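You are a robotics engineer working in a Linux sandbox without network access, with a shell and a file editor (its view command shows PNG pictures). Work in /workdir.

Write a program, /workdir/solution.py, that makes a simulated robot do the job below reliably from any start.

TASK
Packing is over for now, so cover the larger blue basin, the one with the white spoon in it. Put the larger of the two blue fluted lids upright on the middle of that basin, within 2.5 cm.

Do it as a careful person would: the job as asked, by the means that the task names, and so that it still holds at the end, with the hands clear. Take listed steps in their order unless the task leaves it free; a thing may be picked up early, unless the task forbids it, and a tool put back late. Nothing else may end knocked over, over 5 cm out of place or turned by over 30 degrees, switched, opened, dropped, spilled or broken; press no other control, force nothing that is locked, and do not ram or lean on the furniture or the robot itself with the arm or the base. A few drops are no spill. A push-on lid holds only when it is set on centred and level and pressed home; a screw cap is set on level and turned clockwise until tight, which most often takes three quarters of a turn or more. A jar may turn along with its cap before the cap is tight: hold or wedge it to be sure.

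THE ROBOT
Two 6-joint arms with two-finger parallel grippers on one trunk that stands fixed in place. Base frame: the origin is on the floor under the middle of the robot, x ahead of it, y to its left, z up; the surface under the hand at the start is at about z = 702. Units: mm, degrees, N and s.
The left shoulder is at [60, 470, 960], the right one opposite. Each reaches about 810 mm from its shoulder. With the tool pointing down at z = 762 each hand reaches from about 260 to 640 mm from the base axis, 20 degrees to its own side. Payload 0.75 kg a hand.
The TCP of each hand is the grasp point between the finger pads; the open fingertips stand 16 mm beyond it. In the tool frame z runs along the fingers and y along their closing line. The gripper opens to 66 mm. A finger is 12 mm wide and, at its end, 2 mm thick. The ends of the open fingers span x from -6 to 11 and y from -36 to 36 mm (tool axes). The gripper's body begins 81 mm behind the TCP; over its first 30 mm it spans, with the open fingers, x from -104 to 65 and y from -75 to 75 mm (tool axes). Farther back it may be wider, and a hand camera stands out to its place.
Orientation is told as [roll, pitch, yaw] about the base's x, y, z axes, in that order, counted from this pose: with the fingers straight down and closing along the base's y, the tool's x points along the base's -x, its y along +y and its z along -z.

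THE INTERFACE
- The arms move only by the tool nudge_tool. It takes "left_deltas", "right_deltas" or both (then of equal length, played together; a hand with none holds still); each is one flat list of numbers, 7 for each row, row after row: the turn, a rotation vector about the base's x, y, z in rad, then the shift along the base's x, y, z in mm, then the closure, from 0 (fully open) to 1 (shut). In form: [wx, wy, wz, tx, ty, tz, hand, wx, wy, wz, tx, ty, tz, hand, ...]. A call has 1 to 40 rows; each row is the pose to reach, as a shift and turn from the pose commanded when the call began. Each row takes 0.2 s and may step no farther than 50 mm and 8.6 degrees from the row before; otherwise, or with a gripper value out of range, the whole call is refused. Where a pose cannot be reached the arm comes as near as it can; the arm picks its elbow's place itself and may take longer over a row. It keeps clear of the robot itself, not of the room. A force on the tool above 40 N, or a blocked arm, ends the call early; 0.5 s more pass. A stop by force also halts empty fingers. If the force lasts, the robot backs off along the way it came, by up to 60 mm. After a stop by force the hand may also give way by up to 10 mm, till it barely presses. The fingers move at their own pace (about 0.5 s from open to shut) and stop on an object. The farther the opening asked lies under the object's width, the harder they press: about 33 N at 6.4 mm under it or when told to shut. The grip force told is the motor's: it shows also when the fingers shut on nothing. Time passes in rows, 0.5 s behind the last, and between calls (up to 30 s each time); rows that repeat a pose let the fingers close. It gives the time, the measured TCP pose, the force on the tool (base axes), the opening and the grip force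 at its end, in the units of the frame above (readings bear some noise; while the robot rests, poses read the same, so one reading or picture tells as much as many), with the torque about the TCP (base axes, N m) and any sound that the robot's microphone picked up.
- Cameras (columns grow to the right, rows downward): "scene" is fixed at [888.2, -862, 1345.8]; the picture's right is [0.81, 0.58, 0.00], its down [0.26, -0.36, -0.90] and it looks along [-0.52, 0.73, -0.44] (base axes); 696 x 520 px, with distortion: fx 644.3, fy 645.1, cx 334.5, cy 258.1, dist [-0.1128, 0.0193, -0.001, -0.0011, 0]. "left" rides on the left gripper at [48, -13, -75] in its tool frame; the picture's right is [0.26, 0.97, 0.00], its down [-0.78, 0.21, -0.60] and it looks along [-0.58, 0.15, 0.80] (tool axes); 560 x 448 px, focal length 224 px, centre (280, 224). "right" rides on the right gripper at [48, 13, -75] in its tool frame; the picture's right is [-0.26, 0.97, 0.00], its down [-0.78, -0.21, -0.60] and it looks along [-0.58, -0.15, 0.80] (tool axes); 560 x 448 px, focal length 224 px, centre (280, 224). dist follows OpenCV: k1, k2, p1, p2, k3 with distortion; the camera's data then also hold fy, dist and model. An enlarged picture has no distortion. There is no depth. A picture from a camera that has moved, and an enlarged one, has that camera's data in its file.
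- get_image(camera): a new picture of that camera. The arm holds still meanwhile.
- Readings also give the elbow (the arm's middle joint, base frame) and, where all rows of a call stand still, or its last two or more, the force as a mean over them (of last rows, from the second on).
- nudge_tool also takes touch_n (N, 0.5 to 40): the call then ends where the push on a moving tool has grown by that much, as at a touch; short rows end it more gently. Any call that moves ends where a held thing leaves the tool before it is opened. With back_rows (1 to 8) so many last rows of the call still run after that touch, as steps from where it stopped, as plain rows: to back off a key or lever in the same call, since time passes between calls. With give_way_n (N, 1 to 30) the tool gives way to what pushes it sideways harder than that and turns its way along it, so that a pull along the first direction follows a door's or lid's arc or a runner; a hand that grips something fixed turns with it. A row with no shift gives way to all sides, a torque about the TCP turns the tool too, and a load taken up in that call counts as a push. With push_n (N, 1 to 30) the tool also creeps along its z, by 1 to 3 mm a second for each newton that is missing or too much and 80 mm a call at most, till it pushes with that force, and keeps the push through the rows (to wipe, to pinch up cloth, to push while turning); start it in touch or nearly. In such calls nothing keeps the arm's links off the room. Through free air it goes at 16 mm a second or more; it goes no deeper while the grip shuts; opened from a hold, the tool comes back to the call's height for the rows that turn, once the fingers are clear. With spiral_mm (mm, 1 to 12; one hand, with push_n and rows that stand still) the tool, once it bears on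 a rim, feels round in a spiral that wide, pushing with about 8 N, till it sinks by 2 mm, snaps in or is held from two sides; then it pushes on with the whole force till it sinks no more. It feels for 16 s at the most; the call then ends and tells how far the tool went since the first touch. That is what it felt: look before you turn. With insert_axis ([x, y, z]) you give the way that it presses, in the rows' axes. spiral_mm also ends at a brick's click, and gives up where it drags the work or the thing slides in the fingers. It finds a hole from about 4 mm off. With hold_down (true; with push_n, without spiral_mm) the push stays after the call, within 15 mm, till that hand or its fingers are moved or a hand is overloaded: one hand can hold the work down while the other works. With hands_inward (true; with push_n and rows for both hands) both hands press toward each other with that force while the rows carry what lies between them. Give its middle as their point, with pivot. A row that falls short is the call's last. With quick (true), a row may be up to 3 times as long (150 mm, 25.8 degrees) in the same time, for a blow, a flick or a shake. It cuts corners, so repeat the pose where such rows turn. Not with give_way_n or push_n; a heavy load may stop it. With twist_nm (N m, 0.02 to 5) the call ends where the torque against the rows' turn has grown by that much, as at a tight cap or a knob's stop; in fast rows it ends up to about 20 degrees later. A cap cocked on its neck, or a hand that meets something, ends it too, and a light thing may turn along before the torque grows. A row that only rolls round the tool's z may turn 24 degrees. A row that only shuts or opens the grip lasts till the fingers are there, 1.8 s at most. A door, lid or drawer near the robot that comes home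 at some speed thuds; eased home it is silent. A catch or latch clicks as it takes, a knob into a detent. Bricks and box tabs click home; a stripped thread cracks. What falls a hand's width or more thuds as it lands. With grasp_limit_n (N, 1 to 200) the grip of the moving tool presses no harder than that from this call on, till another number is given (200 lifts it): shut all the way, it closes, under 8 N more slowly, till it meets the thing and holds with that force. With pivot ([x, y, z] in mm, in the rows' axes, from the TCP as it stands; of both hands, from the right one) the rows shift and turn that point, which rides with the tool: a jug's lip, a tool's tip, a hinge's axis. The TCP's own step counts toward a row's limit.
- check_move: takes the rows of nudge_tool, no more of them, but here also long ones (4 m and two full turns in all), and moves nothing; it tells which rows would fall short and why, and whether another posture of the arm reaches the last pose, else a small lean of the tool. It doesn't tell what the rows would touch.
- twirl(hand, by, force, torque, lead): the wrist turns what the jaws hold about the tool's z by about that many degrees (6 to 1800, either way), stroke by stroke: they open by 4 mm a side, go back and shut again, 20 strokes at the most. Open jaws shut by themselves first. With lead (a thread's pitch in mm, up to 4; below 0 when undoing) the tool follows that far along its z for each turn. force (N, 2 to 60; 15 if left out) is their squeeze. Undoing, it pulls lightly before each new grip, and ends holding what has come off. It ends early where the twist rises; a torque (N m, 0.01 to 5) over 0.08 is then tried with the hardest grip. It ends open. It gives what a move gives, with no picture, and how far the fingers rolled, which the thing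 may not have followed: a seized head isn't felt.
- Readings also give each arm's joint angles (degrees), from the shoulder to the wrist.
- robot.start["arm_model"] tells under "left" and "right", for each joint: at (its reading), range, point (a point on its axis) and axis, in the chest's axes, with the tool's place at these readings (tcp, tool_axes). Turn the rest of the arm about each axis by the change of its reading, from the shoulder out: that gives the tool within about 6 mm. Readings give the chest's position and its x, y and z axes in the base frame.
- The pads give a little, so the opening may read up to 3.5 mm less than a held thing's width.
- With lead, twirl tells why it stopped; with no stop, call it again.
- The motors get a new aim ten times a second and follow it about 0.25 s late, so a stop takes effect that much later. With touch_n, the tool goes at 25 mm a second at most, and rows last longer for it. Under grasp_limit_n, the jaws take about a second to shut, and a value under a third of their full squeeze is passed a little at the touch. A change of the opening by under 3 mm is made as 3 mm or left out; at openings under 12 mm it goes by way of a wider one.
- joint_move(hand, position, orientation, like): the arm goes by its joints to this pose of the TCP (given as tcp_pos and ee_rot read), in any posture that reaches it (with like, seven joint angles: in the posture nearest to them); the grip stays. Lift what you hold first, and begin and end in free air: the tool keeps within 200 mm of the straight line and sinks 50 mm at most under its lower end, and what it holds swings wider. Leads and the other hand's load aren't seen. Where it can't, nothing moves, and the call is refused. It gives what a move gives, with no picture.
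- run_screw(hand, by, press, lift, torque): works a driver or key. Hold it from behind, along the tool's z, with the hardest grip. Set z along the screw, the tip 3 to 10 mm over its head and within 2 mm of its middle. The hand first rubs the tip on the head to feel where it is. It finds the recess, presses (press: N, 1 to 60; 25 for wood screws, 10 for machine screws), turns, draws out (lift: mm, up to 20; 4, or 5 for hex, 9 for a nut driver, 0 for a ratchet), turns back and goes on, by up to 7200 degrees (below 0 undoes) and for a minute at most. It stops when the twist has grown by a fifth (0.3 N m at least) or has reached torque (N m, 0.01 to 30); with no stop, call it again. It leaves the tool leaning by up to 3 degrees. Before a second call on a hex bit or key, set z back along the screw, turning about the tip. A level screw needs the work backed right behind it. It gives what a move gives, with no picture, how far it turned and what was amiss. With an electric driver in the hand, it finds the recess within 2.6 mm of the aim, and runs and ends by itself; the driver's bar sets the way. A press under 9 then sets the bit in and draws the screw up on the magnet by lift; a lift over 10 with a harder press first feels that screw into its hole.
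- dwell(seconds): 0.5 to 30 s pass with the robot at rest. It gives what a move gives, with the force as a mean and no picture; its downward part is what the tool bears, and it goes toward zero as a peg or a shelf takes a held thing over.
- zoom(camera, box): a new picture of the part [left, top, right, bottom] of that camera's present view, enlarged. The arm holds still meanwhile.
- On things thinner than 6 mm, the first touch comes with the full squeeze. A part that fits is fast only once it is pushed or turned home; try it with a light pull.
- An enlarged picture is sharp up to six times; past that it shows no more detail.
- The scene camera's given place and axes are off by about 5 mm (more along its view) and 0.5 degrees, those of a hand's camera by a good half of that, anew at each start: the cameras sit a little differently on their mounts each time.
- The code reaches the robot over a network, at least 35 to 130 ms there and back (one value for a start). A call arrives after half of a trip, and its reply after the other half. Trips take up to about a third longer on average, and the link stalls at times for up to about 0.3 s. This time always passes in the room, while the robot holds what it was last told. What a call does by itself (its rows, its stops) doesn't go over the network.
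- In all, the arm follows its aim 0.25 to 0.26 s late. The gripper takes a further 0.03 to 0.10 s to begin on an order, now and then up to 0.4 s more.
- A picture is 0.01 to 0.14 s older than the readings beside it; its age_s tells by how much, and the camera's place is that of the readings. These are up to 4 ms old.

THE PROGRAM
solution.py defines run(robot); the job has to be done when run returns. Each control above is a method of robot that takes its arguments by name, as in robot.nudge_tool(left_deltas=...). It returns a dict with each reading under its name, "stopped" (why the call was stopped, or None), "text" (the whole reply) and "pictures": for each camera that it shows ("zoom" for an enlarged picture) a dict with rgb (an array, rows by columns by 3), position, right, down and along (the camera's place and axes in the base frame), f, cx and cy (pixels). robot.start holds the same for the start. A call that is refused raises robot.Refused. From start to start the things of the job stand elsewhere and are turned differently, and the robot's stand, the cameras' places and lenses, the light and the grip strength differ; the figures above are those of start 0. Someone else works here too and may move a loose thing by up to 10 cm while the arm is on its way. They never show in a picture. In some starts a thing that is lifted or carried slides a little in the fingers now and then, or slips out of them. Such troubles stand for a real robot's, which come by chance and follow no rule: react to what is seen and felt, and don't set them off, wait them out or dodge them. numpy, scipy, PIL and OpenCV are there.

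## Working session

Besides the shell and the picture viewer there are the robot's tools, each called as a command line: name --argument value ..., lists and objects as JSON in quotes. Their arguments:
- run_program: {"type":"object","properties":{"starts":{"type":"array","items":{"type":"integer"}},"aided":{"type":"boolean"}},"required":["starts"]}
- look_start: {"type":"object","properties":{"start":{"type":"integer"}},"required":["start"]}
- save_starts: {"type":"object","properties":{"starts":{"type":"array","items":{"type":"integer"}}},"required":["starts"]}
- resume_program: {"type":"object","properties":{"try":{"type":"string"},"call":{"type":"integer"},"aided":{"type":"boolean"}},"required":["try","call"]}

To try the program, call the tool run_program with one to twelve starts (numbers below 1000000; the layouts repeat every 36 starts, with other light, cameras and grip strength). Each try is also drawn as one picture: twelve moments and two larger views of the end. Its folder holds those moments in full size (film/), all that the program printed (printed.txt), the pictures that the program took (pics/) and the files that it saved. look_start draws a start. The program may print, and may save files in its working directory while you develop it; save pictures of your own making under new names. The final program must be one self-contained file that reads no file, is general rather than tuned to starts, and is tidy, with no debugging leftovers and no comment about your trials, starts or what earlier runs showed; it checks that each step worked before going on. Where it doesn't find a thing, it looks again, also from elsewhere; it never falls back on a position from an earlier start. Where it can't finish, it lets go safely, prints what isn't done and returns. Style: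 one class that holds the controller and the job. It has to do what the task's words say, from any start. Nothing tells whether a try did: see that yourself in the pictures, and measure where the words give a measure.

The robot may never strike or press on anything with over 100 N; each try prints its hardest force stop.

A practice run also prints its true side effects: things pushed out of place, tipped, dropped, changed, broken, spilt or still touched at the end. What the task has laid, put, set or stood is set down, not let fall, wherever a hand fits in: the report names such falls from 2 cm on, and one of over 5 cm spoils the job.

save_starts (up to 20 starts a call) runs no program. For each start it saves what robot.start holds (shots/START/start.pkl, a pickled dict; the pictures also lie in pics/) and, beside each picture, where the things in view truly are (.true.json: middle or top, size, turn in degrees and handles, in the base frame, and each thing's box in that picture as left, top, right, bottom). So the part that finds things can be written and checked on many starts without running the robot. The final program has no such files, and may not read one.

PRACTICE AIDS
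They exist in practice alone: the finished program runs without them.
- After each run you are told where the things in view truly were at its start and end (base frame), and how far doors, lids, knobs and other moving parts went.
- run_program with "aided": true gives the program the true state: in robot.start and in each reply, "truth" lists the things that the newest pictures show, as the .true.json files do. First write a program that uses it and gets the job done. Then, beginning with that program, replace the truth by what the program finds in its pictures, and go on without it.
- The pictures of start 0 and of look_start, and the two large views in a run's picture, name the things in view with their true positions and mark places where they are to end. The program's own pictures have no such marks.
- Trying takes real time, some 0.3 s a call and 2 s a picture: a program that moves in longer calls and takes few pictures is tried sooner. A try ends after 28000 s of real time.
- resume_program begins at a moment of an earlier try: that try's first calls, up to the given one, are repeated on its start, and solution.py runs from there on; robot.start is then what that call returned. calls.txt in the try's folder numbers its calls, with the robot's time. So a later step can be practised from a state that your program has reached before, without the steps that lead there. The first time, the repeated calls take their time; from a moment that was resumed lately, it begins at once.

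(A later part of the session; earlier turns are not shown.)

run_program --starts '[748,782,805,832,899,900,939,991,1040,1078,1085,1118]'

```text
start 748: the program ran to its end; ended at 196 s after 120 calls; force stops 0; side effects: none; picture: runs/015_start748/film.png
truly, at the start (base frame, mm): large fluted lid middle [453.0, 306.0, 726.0], turned -90.0 degrees; large serving basin middle [426.0, -120.0, 743.0], turned -90.0 degrees; icing crumb middle [362.0, -70.0, 708.0], turned -92.0 degrees; icing crumb middle [378.0, -70.0, 708.0], turned -93.0 degrees; broken biscuit middle [374.0, -88.0, 709.0], turned -92.0 degrees; icing crumb middle [371.0, -115.0, 707.0], turned -92.0 degrees; serving spoon middle [399.0, -129.0, 747.0], turned 39.0 degrees; ring biscuit middle [503.0, -87.0, 712.0], turned -92.0 degrees; ring biscuit middle [502.0, -126.0, 711.0], turned -92.0 degrees
truly, at the end (base frame, mm): large fluted lid middle [421.0, -117.0, 807.0], turned -90.0 degrees; large serving basin middle [425.0, -119.0, 743.0], turned -90.0 degrees; serving spoon middle [400.0, -126.0, 747.0], turned 39.0 degrees; taped biscuit carton middle [806.0, -39.0, 822.0], turned -88.0 degrees
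Done: the large lid lies on the middle of the large basin.

start 782: the program ran to its end; ended at 264 s after 143 calls; force stops 0; side effects: none; picture: runs/015_start782/film.png
truly, at the start (base frame, mm): large fluted lid middle [370.0, 234.0, 726.0], turned -90.0 degrees; large serving basin middle [440.0, -89.0, 743.0], turned -90.0 degrees; serving spoon middle [413.0, -98.0, 747.0], turned 39.0 degrees; icing crumb middle [376.0, -39.0, 708.0], turned -92.0 degrees; broken biscuit middle [388.0, -57.0, 709.0], turned -92.0 degrees; crumpled film bag middle [683.0, 267.0, 710.0], its own corners [[642.0, 213.0, 710.0], [711.0, 206.0, 711.0], [723.0, 316.0, 709.0], [653.0, 323.0, 709.0]], 100% lying open; ring biscuit middle [517.0, -56.0, 712.0], turned -92.0 degrees; ring biscuit middle [516.0, -95.0, 711.0], turned -92.0 degrees
truly, at the end (base frame, mm): large fluted lid middle [438.0, -86.0, 802.0], turned -89.0 degrees; large serving basin middle [439.0, -88.0, 743.0], turned -89.0 degrees; taped biscuit carton middle [756.0, -39.0, 822.0], turned -88.0 degrees
Starting afresh, since the left arm was stopped: stopped in row 7 (left hand): the held thing left the tool; the commanded pose is now the measured one.
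Starting afresh, since the left arm was stopped: stopped in row 11 (left hand): the held thing left the tool; the commanded pose is now the measured one.
Done: the large lid lies on the middle of the large basin.

start 805: the program ran to its end; ended at 135 s after 74 calls; force stops 0; side effects: none; picture: runs/015_start805/film.png
truly, at the start (base frame, mm): large fluted lid middle [373.0, 171.0, 726.0], turned -90.0 degrees; large serving basin middle [408.0, -120.0, 743.0], turned -90.0 degrees; serving spoon middle [381.0, -129.0, 747.0], turned 39.0 degrees; broken biscuit middle [356.0, -88.0, 709.0], turned -92.0 degrees; icing crumb middle [344.0, -70.0, 708.0], turned -92.0 degrees; icing crumb middle [353.0, -115.0, 707.0], turned -92.0 degrees; ring biscuit middle [485.0, -87.0, 712.0], turned -92.0 degrees; ring biscuit middle [484.0, -126.0, 711.0], turned -92.0 degrees
truly, at the end (base frame, mm): large fluted lid middle [404.0, -120.0, 807.0], turned -90.0 degrees; large serving basin middle [408.0, -120.0, 743.0], turned -90.0 degrees; serving spoon middle [382.0, -128.0, 747.0], turned 39.0 degrees; taped biscuit carton middle [756.0, -39.0, 822.0], turned -88.0 degrees
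Starting afresh, since the lid is no longer where it was.
Done: the large lid lies on the middle of the large basin.

start 832: the program ran to its end; ended at 460 s after 260 calls; force stops 0; side effects: none; picture: runs/015_start832/film.png
truly, at the start (base frame, mm): large fluted lid middle [369.0, 165.0, 726.0], turned -90.0 degrees; large serving basin middle [440.0, -153.0, 743.0], turned -90.0 degrees; serving spoon middle [413.0, -162.0, 747.0], turned 39.0 degrees; icing crumb middle [385.0, -148.0, 707.0], turned -92.0 degrees; broken biscuit middle [388.0, -121.0, 709.0], turned -92.0 degrees; icing crumb middle [370.0, -124.0, 707.0], turned -92.0 degrees; icing crumb middle [371.0, -114.0, 707.0], turned -92.0 degrees; icing crumb middle [376.0, -103.0, 708.0], turned -92.0 degrees; icing crumb middle [392.0, -103.0, 708.0], turned -93.0 degrees; ring biscuit middle [516.0, -159.0, 711.0], turned -92.0 degrees; ring biscuit middle [517.0, -120.0, 712.0], turned -92.0 degrees; crumpled film bag middle [683.0, 318.0, 710.0], its own corners [[642.0, 263.0, 710.0], [711.0, 256.0, 711.0], [723.0, 366.0, 709.0], [653.0, 373.0, 709.0]], 100% lying open; taped biscuit carton middle [756.0, 11.0, 822.0], turned -88.0 degrees
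truly, at the end (base frame, mm): large fluted lid middle [436.0, -151.0, 807.0], turned -90.0 degrees; large serving basin middle [440.0, -153.0, 743.0], turned -90.0 degrees; serving spoon middle [415.0, -161.0, 747.0], turned 39.0 degrees; taped biscuit carton middle [756.0, 11.0, 822.0], turned -88.0 degrees
Starting afresh, since the left arm was stopped: stopped in row 4 (left hand): the held thing left the tool; the commanded pose is now the measured one.
Starting afresh, since the right arm was stopped: stopped in row 5 (right hand): the held thing left the tool; the commanded pose is now the measured one.
Starting afresh, since the right arm was stopped: stopped in row 4 (right hand): the held thing left the tool; the commanded pose is now the measured one.
Starting afresh, since the right arm was stopped: stopped in row 15 (right hand): the held thing left the tool; the commanded pose is now the measured one.
Done: the large lid lies on the middle of the large basin.

start 899: the program ran to its end; ended at 177 s after 111 calls; force stops 0; side effects: none; picture: runs/015_start899/film.png
truly, at the start (base frame, mm): large fluted lid middle [390.0, 229.0, 726.0], turned -90.0 degrees; large serving basin middle [440.0, -177.0, 743.0], turned -90.0 degrees; serving spoon middle [413.0, -186.0, 747.0], turned 39.0 degrees; icing crumb middle [376.0, -127.0, 708.0], turned -92.0 degrees; icing crumb middle [371.0, -138.0, 707.0], turned -92.0 degrees; broken biscuit middle [388.0, -145.0, 709.0], turned -92.0 degrees; icing crumb middle [392.0, -127.0, 708.0], turned -93.0 degrees; icing crumb middle [385.0, -172.0, 707.0], turned -92.0 degrees; ring biscuit middle [517.0, -144.0, 712.0], turned -92.0 degrees; ring biscuit middle [516.0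, -183.0, 711.0], turned -92.0 degrees
truly, at the end (base frame, mm): large fluted lid middle [438.0, -178.0, 807.0], turned -89.0 degrees; large serving basin middle [440.0, -177.0, 743.0], turned -90.0 degrees; serving spoon middle [415.0, -185.0, 747.0], turned 39.0 degrees; taped biscuit carton middle [756.0, 11.0, 822.0], turned -88.0 degrees
Done: the large lid lies on the middle of the large basin.

start 900: the program ran to its end; ended at 142 s after 77 calls; force stops 0; side effects: none; picture: runs/015_start900/film.png
truly, at the start (base frame, mm): large fluted lid middle [329.0, 133.0, 726.0], turned -90.0 degrees; large serving basin middle [390.0, -127.0, 743.0], turned -90.0 degrees; serving spoon middle [363.0, -136.0, 747.0], turned 39.0 degrees; icing crumb middle [335.0, -122.0, 707.0], turned -92.0 degrees; broken biscuit middle [338.0, -95.0, 709.0], turned -92.0 degrees; icing crumb middle [320.0, -98.0, 707.0], turned -92.0 degrees; icing crumb middle [326.0, -77.0, 708.0], turned -92.0 degrees; icing crumb middle [342.0, -77.0, 708.0], turned -93.0 degrees; ring biscuit middle [466.0, -133.0, 711.0], turned -92.0 degrees; ring biscuit middle [467.0, -94.0, 712.0], turned -92.0 degrees; taped biscuit carton middle [706.0, 11.0, 822.0], turned -88.0 degrees
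truly, at the end (base frame, mm): large fluted lid middle [387.0, -126.0, 807.0], turned -91.0 degrees; large serving basin middle [390.0, -127.0, 743.0], turned -90.0 degrees; serving spoon middle [365.0, -135.0, 747.0], turned 39.0 degrees; taped biscuit carton middle [706.0, 11.0, 822.0], turned -88.0 degrees
Starting afresh, since the lid is no longer where it was.
Done: the large lid lies on the middle of the large basin.

start 939: the program ran to its end; ended at 367 s after 216 calls; force stops 0; side effects: none; picture: runs/015_start939/film.png
truly, at the start (base frame, mm): large fluted lid middle [336.0, 272.0, 726.0], turned -90.0 degrees; large serving basin middle [340.0, -157.0, 743.0], turned -90.0 degrees; serving spoon middle [313.0, -166.0, 747.0], turned 39.0 degrees; ring biscuit middle [417.0, -124.0, 712.0], turned -92.0 degrees; ring biscuit middle [416.0, -163.0, 711.0], turned -92.0 degrees; broken biscuit middle [288.0, -125.0, 709.0], turned -92.0 degrees; icing crumb middle [285.0, -152.0, 707.0], turned -92.0 degrees; icing crumb middle [276.0, -107.0, 708.0], turned -92.0 degrees; icing crumb middle [271.0, -118.0, 707.0], turned -92.0 degrees; taped biscuit carton middle [656.0, 11.0, 822.0], turned -88.0 degrees; crumpled film bag middle [583.0, 318.0, 710.0], its own corners [[542.0, 263.0, 710.0], [611.0, 256.0, 711.0], [623.0, 366.0, 709.0], [553.0, 373.0, 709.0]], 100% lying open
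truly, at the end (base frame, mm): large fluted lid middle [339.0, -156.0, 807.0], turned -88.0 degrees; large serving basin middle [340.0, -156.0, 743.0], turned -90.0 degrees; serving spoon middle [316.0, -164.0, 747.0], turned 39.0 degrees; taped biscuit carton middle [656.0, 11.0, 822.0], turned -88.0 degrees; crumpled film bag middle [583.0, 318.0, 710.0], its own corners [[542.0, 263.0, 710.0], [611.0, 256.0, 711.0], [623.0, 366.0, 709.0], [553.0, 373.0, 709.0]], 100% lying open; four-ring packet middle [503.0, 677.0, 714.0], turned -97.0 degrees
Starting afresh, since the left arm was stopped: stopped in row 5 (left hand): the held thing left the tool; the commanded pose is now the measured one.
Starting afresh, since the right arm was stopped: stopped in row 4 (right hand): the held thing left the tool; the commanded pose is now the measured one.
Starting afresh, since the right arm was stopped: stopped in row 8 (right hand): the held thing left the tool; the commanded pose is now the measured one.
Done: the large lid lies on the middle of the large basin.

start 991: the program ran to its end; ended at 169 s after 108 calls; force stops 0; side effects: none; picture: runs/015_start991/film.png
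truly, at the start (base frame, mm): large fluted lid middle [347.0, 277.0, 726.0], turned -90.0 degrees; large serving basin middle [390.0, -137.0, 743.0], turned -90.0 degrees; serving spoon middle [363.0, -146.0, 747.0], turned 39.0 degrees; broken biscuit middle [338.0, -105.0, 709.0], turned -92.0 degrees; icing crumb middle [342.0, -87.0, 708.0], turned -93.0 degrees; icing crumb middle [326.0, -87.0, 708.0], turned -92.0 degrees; icing crumb middle [335.0, -132.0, 707.0], turned -92.0 degrees; ring biscuit middle [467.0, -104.0, 712.0], turned -92.0 degrees; ring biscuit middle [466.0, -143.0, 711.0], turned -92.0 degrees; crumpled film bag middle [633.0, 317.0, 710.0], its own corners [[592.0, 263.0, 710.0], [661.0, 256.0, 711.0], [673.0, 366.0, 709.0], [603.0, 373.0, 709.0]], 100% lying open; taped biscuit carton middle [706.0, 11.0, 822.0], turned -88.0 degrees
truly, at the end (base frame, mm): large fluted lid middle [390.0, -138.0, 805.0], turned -90.0 degrees; large serving basin middle [390.0, -137.0, 743.0], turned -90.0 degrees; serving spoon middle [372.0, -145.0, 746.0], turned 44.0 degrees; taped biscuit carton middle [706.0, 11.0, 822.0], turned -88.0 degrees; four-ring packet middle [553.0, 677.0, 714.0], turned -97.0 degrees
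Done: the large lid lies on the middle of the large basin.

start 1040: the program ran to its end; ended at 97 s after 61 calls; force stops 0; side effects: none; picture: runs/015_start1040/film.png
truly, at the start (base frame, mm): large fluted lid middle [366.0, -43.0, 726.0], turned -90.0 degrees; large serving basin middle [440.0, -265.0, 743.0], turned -90.0 degrees; serving spoon middle [413.0, -274.0, 747.0], turned 39.0 degrees; icing crumb middle [385.0, -260.0, 707.0], turned -92.0 degrees; icing crumb middle [370.0, -236.0, 707.0], turned -92.0 degrees; broken biscuit middle [388.0, -233.0, 709.0], turned -92.0 degrees; icing crumb middle [371.0, -226.0, 707.0], turned -92.0 degrees; ring biscuit middle [516.0, -271.0, 711.0], turned -92.0 degrees; icing crumb middle [376.0, -215.0, 708.0], turned -92.0 degrees; icing crumb middle [392.0, -215.0, 708.0], turned -93.0 degrees; ring biscuit middle [517.0, -232.0, 712.0], turned -92.0 degrees; ring biscuit middle [387.0, -726.0, 727.0], turned -140.0 degrees; ring biscuit middle [437.0, -734.0, 732.0], turned -72.0 degrees; ring biscuit middle [414.0, -733.0, 719.0], turned 21.0 degrees; small serving basin middle [420.0, -750.0, 736.0], turned -86.0 degrees; ring biscuit middle [464.0, -727.0, 712.0], turned 111.0 degrees
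truly, at the end (base frame, mm): large fluted lid middle [439.0, -264.0, 809.0], turned -88.0 degrees; large serving basin middle [440.0, -265.0, 743.0], turned -90.0 degrees; serving spoon middle [419.0, -271.0, 746.0], turned 41.0 degrees
Done: the large lid lies on the middle of the large basin.

start 1078: the program ran to its end; ended at 103 s after 63 calls; force stops 0; side effects: none; picture: runs/015_start1078/film.png
truly, at the start (base frame, mm): large fluted lid middle [355.0, 68.0, 726.0], turned -90.0 degrees; large serving basin middle [390.0, -189.0, 743.0], turned -90.0 degrees; serving spoon middle [363.0, -198.0, 747.0], turned 39.0 degrees; icing crumb middle [335.0, -184.0, 707.0], turned -92.0 degrees; broken biscuit middle [338.0, -157.0, 709.0], turned -92.0 degrees; icing crumb middle [320.0, -160.0, 707.0], turned -92.0 degrees; icing crumb middle [342.0, -139.0, 708.0], turned -93.0 degrees; icing crumb middle [326.0, -139.0, 708.0], turned -92.0 degrees; ring biscuit middle [466.0, -195.0, 711.0], turned -92.0 degrees; ring biscuit middle [467.0, -156.0, 712.0], turned -92.0 degrees; taped biscuit carton middle [706.0, -39.0, 822.0], turned -88.0 degrees; crumpled film bag middle [633.0, 267.0, 710.0], its own corners [[592.0, 213.0, 710.0], [661.0, 206.0, 711.0], [673.0, 316.0, 709.0], [603.0, 323.0, 709.0]], 100% lying open
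truly, at the end (base frame, mm): large fluted lid middle [391.0, -191.0, 807.0], turned -89.0 degrees; large serving basin middle [390.0, -189.0, 743.0], turned -90.0 degrees; serving spoon middle [366.0, -197.0, 747.0], turned 39.0 degrees; taped biscuit carton middle [706.0, -39.0, 822.0], turned -88.0 degrees; four-ring packet middle [553.0, 627.0, 714.0], turned -97.0 degrees
Done: the large lid lies on the middle of the large basin.

start 1085: the program ran to its end; ended at 181 s after 114 calls; force stops 0; side effects: none; picture: runs/015_start1085/film.png
truly, at the start (base frame, mm): large fluted lid middle [306.0, 196.0, 726.0], turned -90.0 degrees; large serving basin middle [390.0, -163.0, 743.0], turned -90.0 degrees; serving spoon middle [363.0, -172.0, 747.0], turned 39.0 degrees; broken biscuit middle [338.0, -131.0, 709.0], turned -92.0 degrees; icing crumb middle [335.0, -158.0, 707.0], turned -92.0 degrees; ring biscuit middle [466.0, -169.0, 711.0], turned -92.0 degrees; icing crumb middle [342.0, -113.0, 708.0], turned -93.0 degrees; ring biscuit middle [467.0, -130.0, 712.0], turned -92.0 degrees; icing crumb middle [320.0, -134.0, 707.0], turned -92.0 degrees; icing crumb middle [326.0, -113.0, 708.0], turned -92.0 degrees; icing crumb middle [321.0, -124.0, 707.0], turned -92.0 degrees; taped biscuit carton middle [706.0, 11.0, 822.0], turned -88.0 degrees; crumpled film bag middle [633.0, 317.0, 710.0], its own corners [[592.0, 263.0, 710.0], [661.0, 256.0, 711.0], [673.0, 366.0, 709.0], [603.0, 373.0, 709.0]], 100% lying open
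truly, at the end (base frame, mm): large fluted lid middle [386.0, -162.0, 807.0], turned -88.0 degrees; large serving basin middle [390.0, -162.0, 743.0], turned -90.0 degrees; serving spoon middle [365.0, -170.0, 747.0], turned 39.0 degrees; taped biscuit carton middle [706.0, 11.0, 822.0], turned -88.0 degrees
Done: the large lid lies on the middle of the large basin.

start 1118: the program ran to its end; ended at 121 s after 67 calls; force stops 0; side effects: none; picture: runs/015_start1118/film.png
truly, at the start (base frame, mm): large fluted lid middle [315.0, 283.0, 726.0], turned -90.0 degrees; large serving basin middle [337.0, -120.0, 743.0], turned -90.0 degrees; icing crumb middle [273.0, -70.0, 708.0], turned -92.0 degrees; icing crumb middle [289.0, -70.0, 708.0], turned -93.0 degrees; serving spoon middle [310.0, -129.0, 747.0], turned 39.0 degrees; icing crumb middle [268.0, -81.0, 707.0], turned -92.0 degrees; broken biscuit middle [285.0, -88.0, 709.0], turned -92.0 degrees; icing crumb middle [267.0, -91.0, 707.0], turned -92.0 degrees; icing crumb middle [282.0, -115.0, 707.0], turned -92.0 degrees; ring biscuit middle [414.0, -87.0, 712.0], turned -92.0 degrees; ring biscuit middle [413.0, -126.0, 711.0], turned -92.0 degrees; crumpled film bag middle [633.0, 267.0, 710.0], its own corners [[592.0, 213.0, 710.0], [661.0, 206.0, 711.0], [673.0, 316.0, 709.0], [603.0, 323.0, 709.0]], 100% lying open; taped biscuit carton middle [706.0, -39.0, 822.0], turned -88.0 degrees; four-ring packet middle [553.0, 627.0, 714.0], turned -97.0 degrees
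truly, at the end (base frame, mm): large fluted lid middle [338.0, -119.0, 810.0], turned -90.0 degrees; large serving basin middle [336.0, -120.0, 743.0], turned -89.0 degrees; serving spoon middle [312.0, -129.0, 747.0], turned 40.0 degrees; broken biscuit middle [284.0, -89.0, 709.0], turned -91.0 degrees; ring biscuit middle [413.0, -86.0, 712.0], turned -92.0 degrees; taped biscuit carton middle [706.0, -39.0, 822.0], turned -88.0 degrees; four-ring packet middle [553.0, 627.0, 714.0], turned -97.0 degrees
Done: the large lid lies on the middle of the large basin.
```

View /workdir/runs/015_start832/film.png

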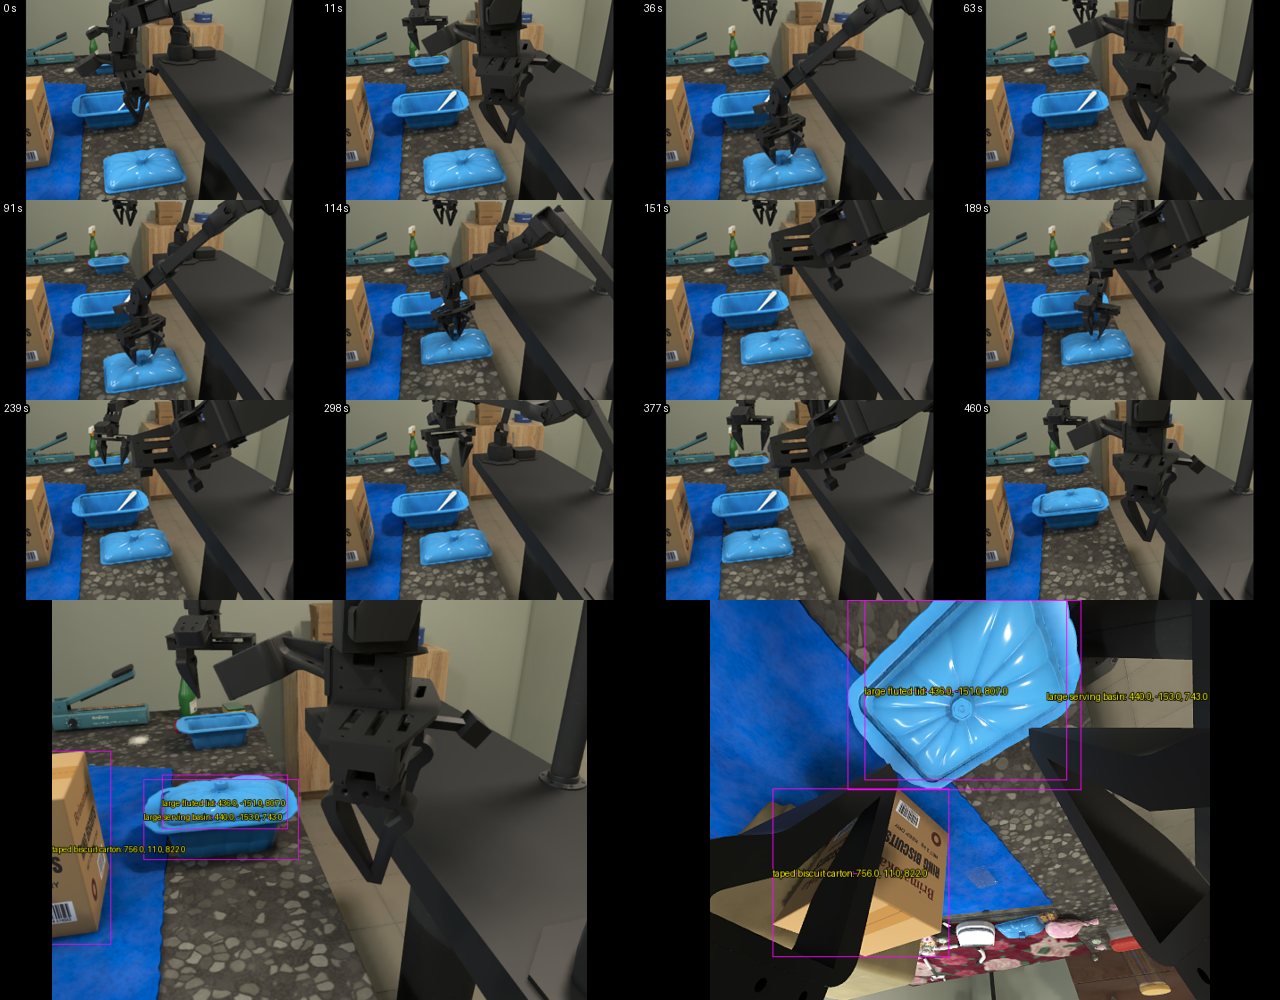

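View /workdir/runs/015_start1118/film.png

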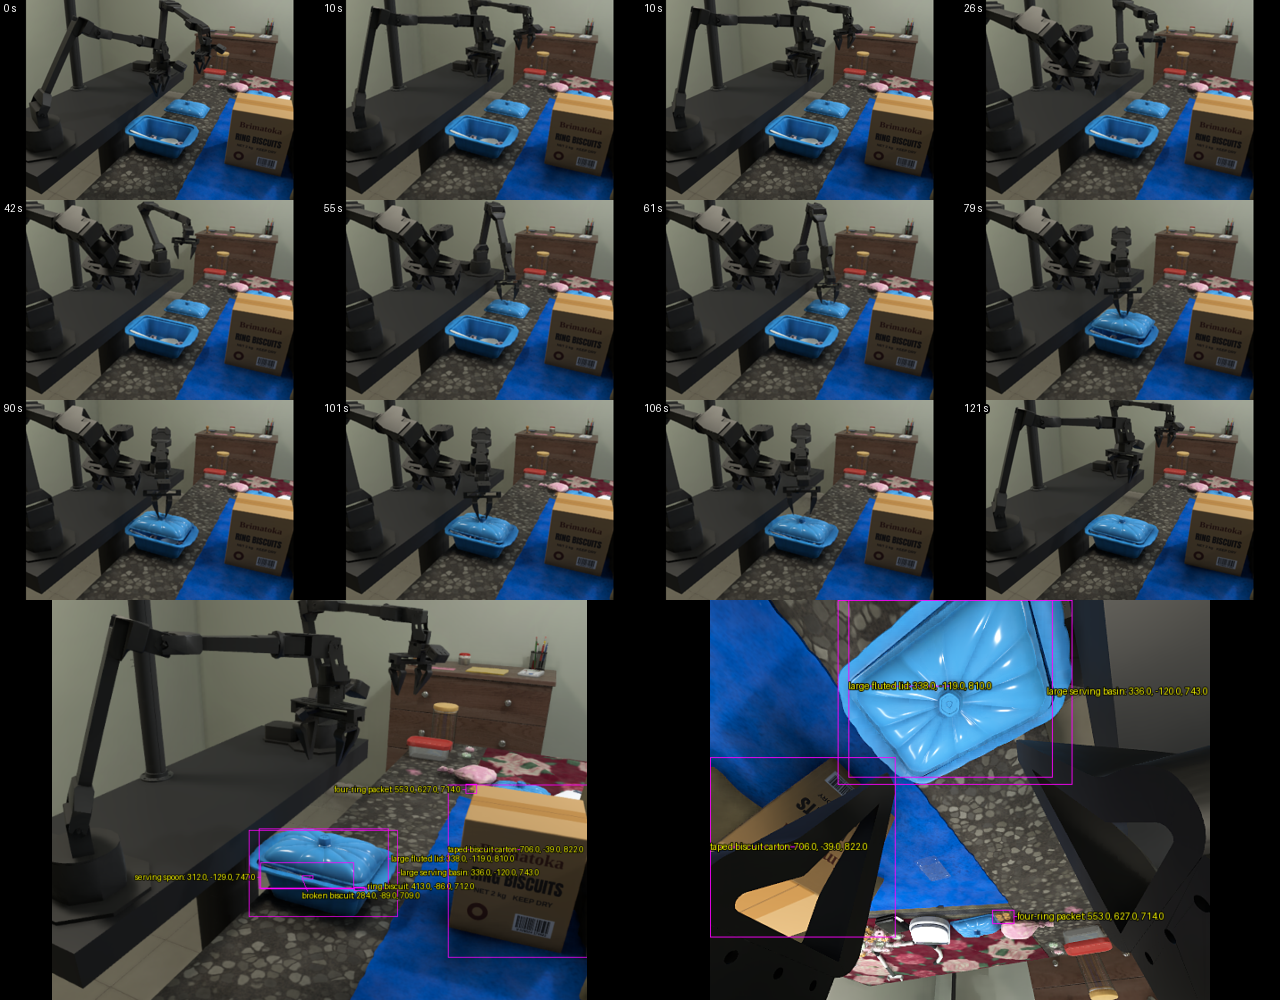

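run_program --starts '[3601,7207,10809,14411,18012,21614,25218,28820,32421,36025,39627,43233]'

```text
start 3601: the program ran to its end; ended at 155 s after 84 calls; force stops 0; side effects: none; picture: runs/016_start3601/film.png
truly, at the start (base frame, mm): large fluted lid middle [320.0, 70.0, 726.0], turned -90.0 degrees; large serving basin middle [390.0, -157.0, 743.0], turned -90.0 degrees; serving spoon middle [363.0, -166.0, 747.0], turned 39.0 degrees; icing crumb middle [335.0, -152.0, 707.0], turned -92.0 degrees; broken biscuit middle [338.0, -125.0, 709.0], turned -92.0 degrees; icing crumb middle [320.0, -128.0, 707.0], turned -92.0 degrees; icing crumb middle [342.0, -107.0, 708.0], turned -93.0 degrees; icing crumb middle [326.0, -107.0, 708.0], turned -92.0 degrees; ring biscuit middle [466.0, -163.0, 711.0], turned -92.0 degrees; ring biscuit middle [467.0, -124.0, 712.0], turned -92.0 degrees; taped biscuit carton middle [706.0, 11.0, 822.0], turned -88.0 degrees
truly, at the end (base frame, mm): large fluted lid middle [387.0, -157.0, 807.0], turned -89.0 degrees; large serving basin middle [389.0, -158.0, 743.0], turned -91.0 degrees; serving spoon middle [363.0, -165.0, 747.0], turned 38.0 degrees; taped biscuit carton middle [706.0, 11.0, 822.0], turned -88.0 degrees
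Starting afresh, since the lid is no longer where it was.
Done: the large lid lies on the middle of the large basin.

start 7207: the program ran to its end; ended at 240 s after 150 calls; force stops 0; side effects: none; picture: runs/016_start7207/film.png
truly, at the start (base frame, mm): large fluted lid middle [424.0, 198.0, 726.0], turned -90.0 degrees; large serving basin middle [440.0, -18.0, 743.0], turned -90.0 degrees; serving spoon middle [413.0, -27.0, 747.0], turned 39.0 degrees; icing crumb middle [385.0, -13.0, 707.0], turned -92.0 degrees; icing crumb middle [370.0, 11.0, 707.0], turned -92.0 degrees; broken biscuit middle [388.0, 14.0, 709.0], turned -92.0 degrees; icing crumb middle [376.0, 32.0, 708.0], turned -92.0 degrees; ring biscuit middle [516.0, -24.0, 711.0], turned -92.0 degrees; crumpled film bag middle [683.0, 268.0, 710.0], its own corners [[642.0, 213.0, 710.0], [711.0, 206.0, 711.0], [723.0, 316.0, 709.0], [653.0, 323.0, 709.0]], 100% lying open
truly, at the end (base frame, mm): large fluted lid middle [437.0, -21.0, 806.0], turned -90.0 degrees; large serving basin middle [440.0, -21.0, 743.0], turned -92.0 degrees; serving spoon middle [420.0, -29.0, 746.0], turned 41.0 degrees; taped biscuit carton middle [756.0, -39.0, 822.0], turned -88.0 degrees
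Starting afresh, since the right arm was stopped: stopped in row 5 (right hand): the held thing left the tool; the commanded pose is now the measured one.
Done: the large lid lies on the middle of the large basin.

start 10809: the program ran to its end; ended at 159 s after 84 calls; force stops 0; side effects: none; picture: runs/016_start10809/film.png
truly, at the start (base frame, mm): large fluted lid middle [350.0, 316.0, 726.0], turned -90.0 degrees; large serving basin middle [390.0, -8.0, 743.0], turned -90.0 degrees; serving spoon middle [363.0, -17.0, 747.0], turned 39.0 degrees; icing crumb middle [320.0, 21.0, 707.0], turned -92.0 degrees; icing crumb middle [321.0, 31.0, 707.0], turned -92.0 degrees; icing crumb middle [326.0, 42.0, 708.0], turned -92.0 degrees; broken biscuit middle [338.0, 24.0, 709.0], turned -92.0 degrees; icing crumb middle [335.0, -3.0, 707.0], turned -92.0 degrees; icing crumb middle [342.0, 42.0, 708.0], turned -93.0 degrees; ring biscuit middle [467.0, 25.0, 712.0], turned -92.0 degrees; ring biscuit middle [466.0, -14.0, 711.0], turned -92.0 degrees; crumpled film bag middle [633.0, 267.0, 710.0], its own corners [[592.0, 213.0, 710.0], [661.0, 206.0, 711.0], [673.0, 316.0, 709.0], [603.0, 323.0, 709.0]], 100% lying open; taped biscuit carton middle [706.0, -39.0, 822.0], turned -88.0 degrees
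truly, at the end (base frame, mm): large fluted lid middle [392.0, -9.0, 804.0], turned -89.0 degrees; large serving basin middle [390.0, -8.0, 743.0], turned -90.0 degrees; taped biscuit carton middle [706.0, -39.0, 822.0], turned -88.0 degrees; four-ring packet middle [553.0, 627.0, 714.0], turned -97.0 degrees
Starting afresh, since the lid is no longer where it was.
Done: the large lid lies on the middle of the large basin.

start 14411: the program ran to its end; ended at 97 s after 59 calls; force stops 0; side effects: none; picture: runs/016_start14411/film.png
truly, at the start (base frame, mm): large fluted lid middle [305.0, -81.0, 726.0], turned -90.0 degrees; large serving basin middle [390.0, -321.0, 743.0], turned -90.0 degrees; serving spoon middle [363.0, -330.0, 747.0], turned 39.0 degrees; icing crumb middle [335.0, -316.0, 707.0], turned -92.0 degrees; icing crumb middle [326.0, -271.0, 708.0], turned -92.0 degrees; icing crumb middle [342.0, -271.0, 708.0], turned -93.0 degrees; icing crumb middle [320.0, -292.0, 707.0], turned -92.0 degrees; broken biscuit middle [338.0, -289.0, 709.0], turned -92.0 degrees; icing crumb middle [321.0, -282.0, 707.0], turned -92.0 degrees; ring biscuit middle [466.0, -327.0, 711.0], turned -92.0 degrees; ring biscuit middle [467.0, -288.0, 712.0], turned -92.0 degrees; taped biscuit carton middle [706.0, -89.0, 822.0], turned -88.0 degrees
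truly, at the end (base frame, mm): large fluted lid middle [385.0, -318.0, 807.0], turned -90.0 degrees; large serving basin middle [390.0, -321.0, 743.0], turned -90.0 degrees; serving spoon middle [364.0, -329.0, 747.0], turned 39.0 degrees; ring biscuit middle [467.0, -287.0, 712.0], turned -92.0 degrees; four-ring packet middle [553.0, 577.0, 714.0], turned -97.0 degrees; full carrier bag middle [497.0, 675.0, 731.0], turned -102.0 degrees; taped biscuit carton middle [706.0, -89.0, 822.0], turned -88.0 degrees
Done: the large lid lies on the middle of the large basin.

start 18012: the program ran to its end; ended at 107 s after 64 calls; force stops 0; side effects: none; picture: runs/016_start18012/film.png
truly, at the start (base frame, mm): large fluted lid middle [403.0, 128.0, 726.0], turned -90.0 degrees; large serving basin middle [374.0, -70.0, 743.0], turned -90.0 degrees; serving spoon middle [347.0, -79.0, 747.0], turned 39.0 degrees; icing crumb middle [319.0, -65.0, 707.0], turned -92.0 degrees; broken biscuit middle [322.0, -38.0, 709.0], turned -92.0 degrees; icing crumb middle [304.0, -41.0, 707.0], turned -92.0 degrees; icing crumb middle [305.0, -31.0, 707.0], turned -92.0 degrees; icing crumb middle [326.0, -20.0, 708.0], turned -93.0 degrees; icing crumb middle [310.0, -20.0, 708.0], turned -92.0 degrees; ring biscuit middle [450.0, -76.0, 711.0], turned -92.0 degrees; ring biscuit middle [451.0, -37.0, 712.0], turned -92.0 degrees; crumpled film bag middle [683.0, 318.0, 710.0], its own corners [[642.0, 263.0, 710.0], [711.0, 256.0, 711.0], [723.0, 366.0, 709.0], [653.0, 373.0, 709.0]], 100% lying open; taped biscuit carton middle [756.0, 11.0, 822.0], turned -88.0 degrees
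truly, at the end (base frame, mm): large fluted lid middle [377.0, -64.0, 809.0], turned -90.0 degrees; large serving basin middle [374.0, -70.0, 743.0], turned -90.0 degrees; serving spoon middle [351.0, -76.0, 747.0], turned 40.0 degrees; taped biscuit carton middle [756.0, 11.0, 822.0], turned -88.0 degrees
Done: the large lid lies on the middle of the large basin.

start 21614: the program ran to its end; ended at 93 s after 61 calls; force stops 0; side effects: none; picture: runs/016_start21614/film.png
truly, at the start (base frame, mm): large fluted lid middle [363.0, 284.0, 726.0], turned -90.0 degrees; large serving basin middle [390.0, 79.0, 743.0], turned -90.0 degrees; serving spoon middle [363.0, 70.0, 747.0], turned 39.0 degrees; icing crumb middle [335.0, 84.0, 707.0], turned -92.0 degrees; icing crumb middle [320.0, 108.0, 707.0], turned -92.0 degrees; broken biscuit middle [338.0, 111.0, 709.0], turned -92.0 degrees; icing crumb middle [321.0, 118.0, 707.0], turned -92.0 degrees; icing crumb middle [326.0, 129.0, 708.0], turned -92.0 degrees; icing crumb middle [342.0, 129.0, 708.0], turned -93.0 degrees; ring biscuit middle [466.0, 73.0, 711.0], turned -92.0 degrees; ring biscuit middle [467.0, 112.0, 712.0], turned -92.0 degrees; crumpled film bag middle [633.0, 267.0, 710.0], its own corners [[592.0, 213.0, 710.0], [661.0, 206.0, 711.0], [673.0, 316.0, 709.0], [603.0, 323.0, 709.0]], 100% lying open; full carrier bag middle [497.0, 725.0, 731.0], turned -102.0 degrees; rubber scrap middle [735.0, 467.0, 709.0], turned -90.0 degrees; taped biscuit carton middle [706.0, -39.0, 822.0], turned -88.0 degrees
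truly, at the end (base frame, mm): large fluted lid middle [390.0, 85.0, 809.0], turned -92.0 degrees; large serving basin middle [390.0, 79.0, 743.0], turned -90.0 degrees; serving spoon middle [365.0, 70.0, 747.0], turned 40.0 degrees; taped biscuit carton middle [706.0, -39.0, 822.0], turned -88.0 degrees; crumpled film bag middle [633.0, 267.0, 710.0], its own corners [[592.0, 213.0, 710.0], [661.0, 206.0, 711.0], [673.0, 316.0, 709.0], [603.0, 323.0, 709.0]], 100% lying open
Done: the large lid lies on the middle of the large basin.

start 25218: the program ran to its end; ended at 145 s after 80 calls; force stops 0; side effects: none; picture: runs/016_start25218/film.png
truly, at the start (base frame, mm): large fluted lid middle [372.0, 320.0, 726.0], turned -90.0 degrees; large serving basin middle [390.0, 105.0, 743.0], turned -90.0 degrees; serving spoon middle [363.0, 96.0, 747.0], turned 39.0 degrees; icing crumb middle [335.0, 110.0, 707.0], turned -92.0 degrees; broken biscuit middle [338.0, 137.0, 709.0], turned -92.0 degrees; icing crumb middle [326.0, 155.0, 708.0], turned -92.0 degrees; icing crumb middle [342.0, 155.0, 708.0], turned -93.0 degrees; ring biscuit middle [466.0, 99.0, 711.0], turned -92.0 degrees; ring biscuit middle [467.0, 138.0, 712.0], turned -92.0 degrees; four-ring packet middle [553.0, 677.0, 714.0], turned -97.0 degrees; taped biscuit carton middle [706.0, 11.0, 822.0], turned -88.0 degrees; crumpled film bag middle [633.0, 318.0, 710.0], its own corners [[592.0, 263.0, 710.0], [661.0, 256.0, 711.0], [673.0, 366.0, 709.0], [603.0, 373.0, 709.0]], 100% lying open
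truly, at the end (base frame, mm): large fluted lid middle [388.0, 107.0, 804.0], turned -91.0 degrees; large serving basin middle [389.0, 105.0, 743.0], turned -90.0 degrees; taped biscuit carton middle [706.0, 11.0, 822.0], turned -88.0 degrees; ring biscuit middle [337.0, -726.0, 727.0], turned -140.0 degrees; ring biscuit middle [387.0, -734.0, 732.0], turned -72.0 degrees; small serving basin middle [370.0, -750.0, 736.0], turned -86.0 degrees; ring biscuit middle [364.0, -733.0, 719.0], turned 21.0 degrees; ring biscuit middle [321.0, -731.0, 712.0], turned -92.0 degrees; crumpled film bag middle [633.0, 318.0, 710.0], its own corners [[592.0, 263.0, 710.0], [661.0, 256.0, 711.0], [673.0, 366.0, 709.0], [603.0, 373.0, 709.0]], 100% lying open; ring biscuit middle [414.0, -727.0, 712.0], turned 111.0 degrees; ring biscuit middle [345.0, -760.0, 730.0], turned -101.0 degrees; ring biscuit middle [427.0, -745.0, 722.0], turned 45.0 degrees
Starting afresh, since the lid is no longer where it was.
Done: the large lid lies on the middle of the large basin.

start 28820: the program ran to its end; ended at 168 s after 100 calls; force stops 0; side effects: none; picture: runs/016_start28820/film.png
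truly, at the start (base frame, mm): large fluted lid middle [427.0, -81.0, 726.0], turned -90.0 degrees; large serving basin middle [440.0, -305.0, 743.0], turned -90.0 degrees; serving spoon middle [413.0, -314.0, 747.0], turned 39.0 degrees; icing crumb middle [385.0, -300.0, 707.0], turned -92.0 degrees; broken biscuit middle [388.0, -273.0, 709.0], turned -92.0 degrees; icing crumb middle [376.0, -255.0, 708.0], turned -92.0 degrees; ring biscuit middle [516.0, -311.0, 711.0], turned -92.0 degrees; ring biscuit middle [517.0, -272.0, 712.0], turned -92.0 degrees; taped biscuit carton middle [756.0, -39.0, 822.0], turned -88.0 degrees; crumpled film bag middle [683.0, 267.0, 710.0], its own corners [[642.0, 213.0, 710.0], [711.0, 206.0, 711.0], [723.0, 316.0, 709.0], [653.0, 323.0, 709.0]], 100% lying open
truly, at the end (base frame, mm): large fluted lid middle [441.0, -307.0, 806.0], turned -91.0 degrees; large serving basin middle [440.0, -305.0, 743.0], turned -90.0 degrees; serving spoon middle [420.0, -313.0, 746.0], turned 43.0 degrees
Starting afresh, since the right arm was stopped: stopped in row 10 (right hand): the held thing left the tool; the commanded pose is now the measured one.
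Done: the large lid lies on the middle of the large basin.

start 32421: the program ran to its end; ended at 103 s after 63 calls; force stops 0; side effects: none; picture: runs/016_start32421/film.png
truly, at the start (base frame, mm): large fluted lid middle [381.0, 81.0, 726.0], turned -90.0 degrees; large serving basin middle [390.0, -194.0, 743.0], turned -90.0 degrees; serving spoon middle [363.0, -203.0, 747.0], turned 39.0 degrees; ring biscuit middle [466.0, -200.0, 711.0], turned -92.0 degrees; icing crumb middle [335.0, -189.0, 707.0], turned -92.0 degrees; ring biscuit middle [467.0, -161.0, 712.0], turned -92.0 degrees; broken biscuit middle [338.0, -162.0, 709.0], turned -92.0 degrees; taped biscuit carton middle [706.0, 11.0, 822.0], turned -88.0 degrees
truly, at the end (base frame, mm): large fluted lid middle [383.0, -195.0, 807.0], turned -88.0 degrees; large serving basin middle [390.0, -194.0, 743.0], turned -90.0 degrees; serving spoon middle [364.0, -202.0, 747.0], turned 38.0 degrees; taped biscuit carton middle [706.0, 11.0, 822.0], turned -88.0 degrees
Done: the large lid lies on the middle of the large basin.

start 36025: the program ran to its end; ended at 145 s after 80 calls; force stops 0; side effects: none; picture: runs/016_start36025/film.png
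truly, at the start (base frame, mm): large fluted lid middle [294.0, 330.0, 726.0], turned -90.0 degrees; large serving basin middle [340.0, 30.0, 743.0], turned -90.0 degrees; serving spoon middle [313.0, 21.0, 747.0], turned 39.0 degrees; icing crumb middle [285.0, 35.0, 707.0], turned -92.0 degrees; broken biscuit middle [288.0, 62.0, 709.0], turned -92.0 degrees; icing crumb middle [270.0, 59.0, 707.0], turned -92.0 degrees; icing crumb middle [271.0, 69.0, 707.0], turned -92.0 degrees; icing crumb middle [276.0, 80.0, 708.0], turned -92.0 degrees; icing crumb middle [292.0, 80.0, 708.0], turned -93.0 degrees; ring biscuit middle [416.0, 24.0, 711.0], turned -92.0 degrees; ring biscuit middle [417.0, 63.0, 712.0], turned -92.0 degrees; taped biscuit carton middle [656.0, -39.0, 822.0], turned -88.0 degrees; crumpled film bag middle [583.0, 268.0, 710.0], its own corners [[542.0, 213.0, 710.0], [611.0, 206.0, 711.0], [623.0, 316.0, 709.0], [553.0, 323.0, 709.0]], 100% lying open
truly, at the end (base frame, mm): large fluted lid middle [338.0, 29.0, 802.0], turned -90.0 degrees; large serving basin middle [340.0, 30.0, 743.0], turned -90.0 degrees; taped biscuit carton middle [656.0, -39.0, 822.0], turned -88.0 degrees
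Starting afresh, since the lid is no longer where it was.
Done: the large lid lies on the middle of the large basin.

start 39627: the program ran to its end; ended at 270 s after 150 calls; force stops 0; side effects: none; picture: runs/016_start39627/film.png
truly, at the start (base frame, mm): large fluted lid middle [323.0, 281.0, 726.0], turned -90.0 degrees; large serving basin middle [340.0, 60.0, 743.0], turned -90.0 degrees; serving spoon middle [313.0, 51.0, 747.0], turned 39.0 degrees; icing crumb middle [285.0, 65.0, 707.0], turned -92.0 degrees; broken biscuit middle [288.0, 92.0, 709.0], turned -92.0 degrees; icing crumb middle [270.0, 89.0, 707.0], turned -92.0 degrees; icing crumb middle [271.0, 99.0, 707.0], turned -92.0 degrees; icing crumb middle [276.0, 110.0, 708.0], turned -92.0 degrees; icing crumb middle [292.0, 110.0, 708.0], turned -93.0 degrees; ring biscuit middle [416.0, 54.0, 711.0], turned -92.0 degrees; ring biscuit middle [417.0, 93.0, 712.0], turned -92.0 degrees; crumpled film bag middle [583.0, 318.0, 710.0], its own corners [[542.0, 263.0, 710.0], [611.0, 256.0, 711.0], [623.0, 366.0, 709.0], [553.0, 373.0, 709.0]], 100% lying open; taped biscuit carton middle [656.0, 11.0, 822.0], turned -88.0 degrees
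truly, at the end (base frame, mm): large fluted lid middle [339.0, 67.0, 807.0], turned -92.0 degrees; large serving basin middle [340.0, 60.0, 743.0], turned -90.0 degrees; serving spoon middle [321.0, 51.0, 746.0], turned 44.0 degrees; taped biscuit carton middle [656.0, 11.0, 822.0], turned -88.0 degrees; ring biscuit middle [337.0, -734.0, 732.0], turned -72.0 degrees; small serving basin middle [320.0, -750.0, 736.0], turned -86.0 degrees; ring biscuit middle [314.0, -733.0, 719.0], turned 21.0 degrees; ring biscuit middle [364.0, -727.0, 712.0], turned 111.0 degrees; ring biscuit middle [377.0, -745.0, 722.0], turned 45.0 degrees
Starting afresh, since the left arm was stopped: stopped in row 7 (left hand): the held thing left the tool; the commanded pose is now the measured one.
Starting afresh, since the lid is no longer where it was.
Starting afresh, since the left arm was stopped: stopped in row 6 (left hand): the held thing left the tool; the commanded pose is now the measured one.
Done: the large lid lies on the middle of the large basin.

start 43233: the program ran to its end; ended at 107 s after 57 calls; force stops 0; side effects: none; picture: runs/016_start43233/film.png
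truly, at the start (base frame, mm): large fluted lid middle [272.0, 405.0, 726.0], turned -90.0 degrees; large serving basin middle [340.0, 64.0, 743.0], turned -90.0 degrees; serving spoon middle [313.0, 55.0, 747.0], turned 39.0 degrees; icing crumb middle [285.0, 69.0, 707.0], turned -92.0 degrees; broken biscuit middle [288.0, 96.0, 709.0], turned -92.0 degrees; icing crumb middle [270.0, 93.0, 707.0], turned -92.0 degrees; icing crumb middle [271.0, 103.0, 707.0], turned -92.0 degrees; icing crumb middle [276.0, 114.0, 708.0], turned -92.0 degrees; icing crumb middle [292.0, 114.0, 708.0], turned -93.0 degrees; ring biscuit middle [416.0, 58.0, 711.0], turned -92.0 degrees; ring biscuit middle [417.0, 97.0, 712.0], turned -92.0 degrees; taped biscuit carton middle [656.0, -39.0, 822.0], turned -88.0 degrees; four-ring packet middle [503.0, 627.0, 714.0], turned -97.0 degrees; full carrier bag middle [447.0, 725.0, 731.0], turned -102.0 degrees; crumpled film bag middle [583.0, 268.0, 710.0], its own corners [[542.0, 213.0, 710.0], [611.0, 206.0, 711.0], [623.0, 316.0, 709.0], [553.0, 323.0, 709.0]], 100% lying open
truly, at the end (base frame, mm): large fluted lid middle [342.0, 73.0, 808.0], turned -95.0 degrees; large serving basin middle [340.0, 64.0, 743.0], turned -90.0 degrees; serving spoon middle [313.0, 55.0, 747.0], turned 39.0 degrees; taped biscuit carton middle [656.0, -39.0, 822.0], turned -88.0 degrees; crumpled film bag middle [583.0, 268.0, 710.0], its own corners [[542.0, 213.0, 710.0], [611.0, 206.0, 711.0], [623.0, 316.0, 709.0], [553.0, 323.0, 709.0]], 100% lying open
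Done: the large lid lies on the middle of the large basin.
```

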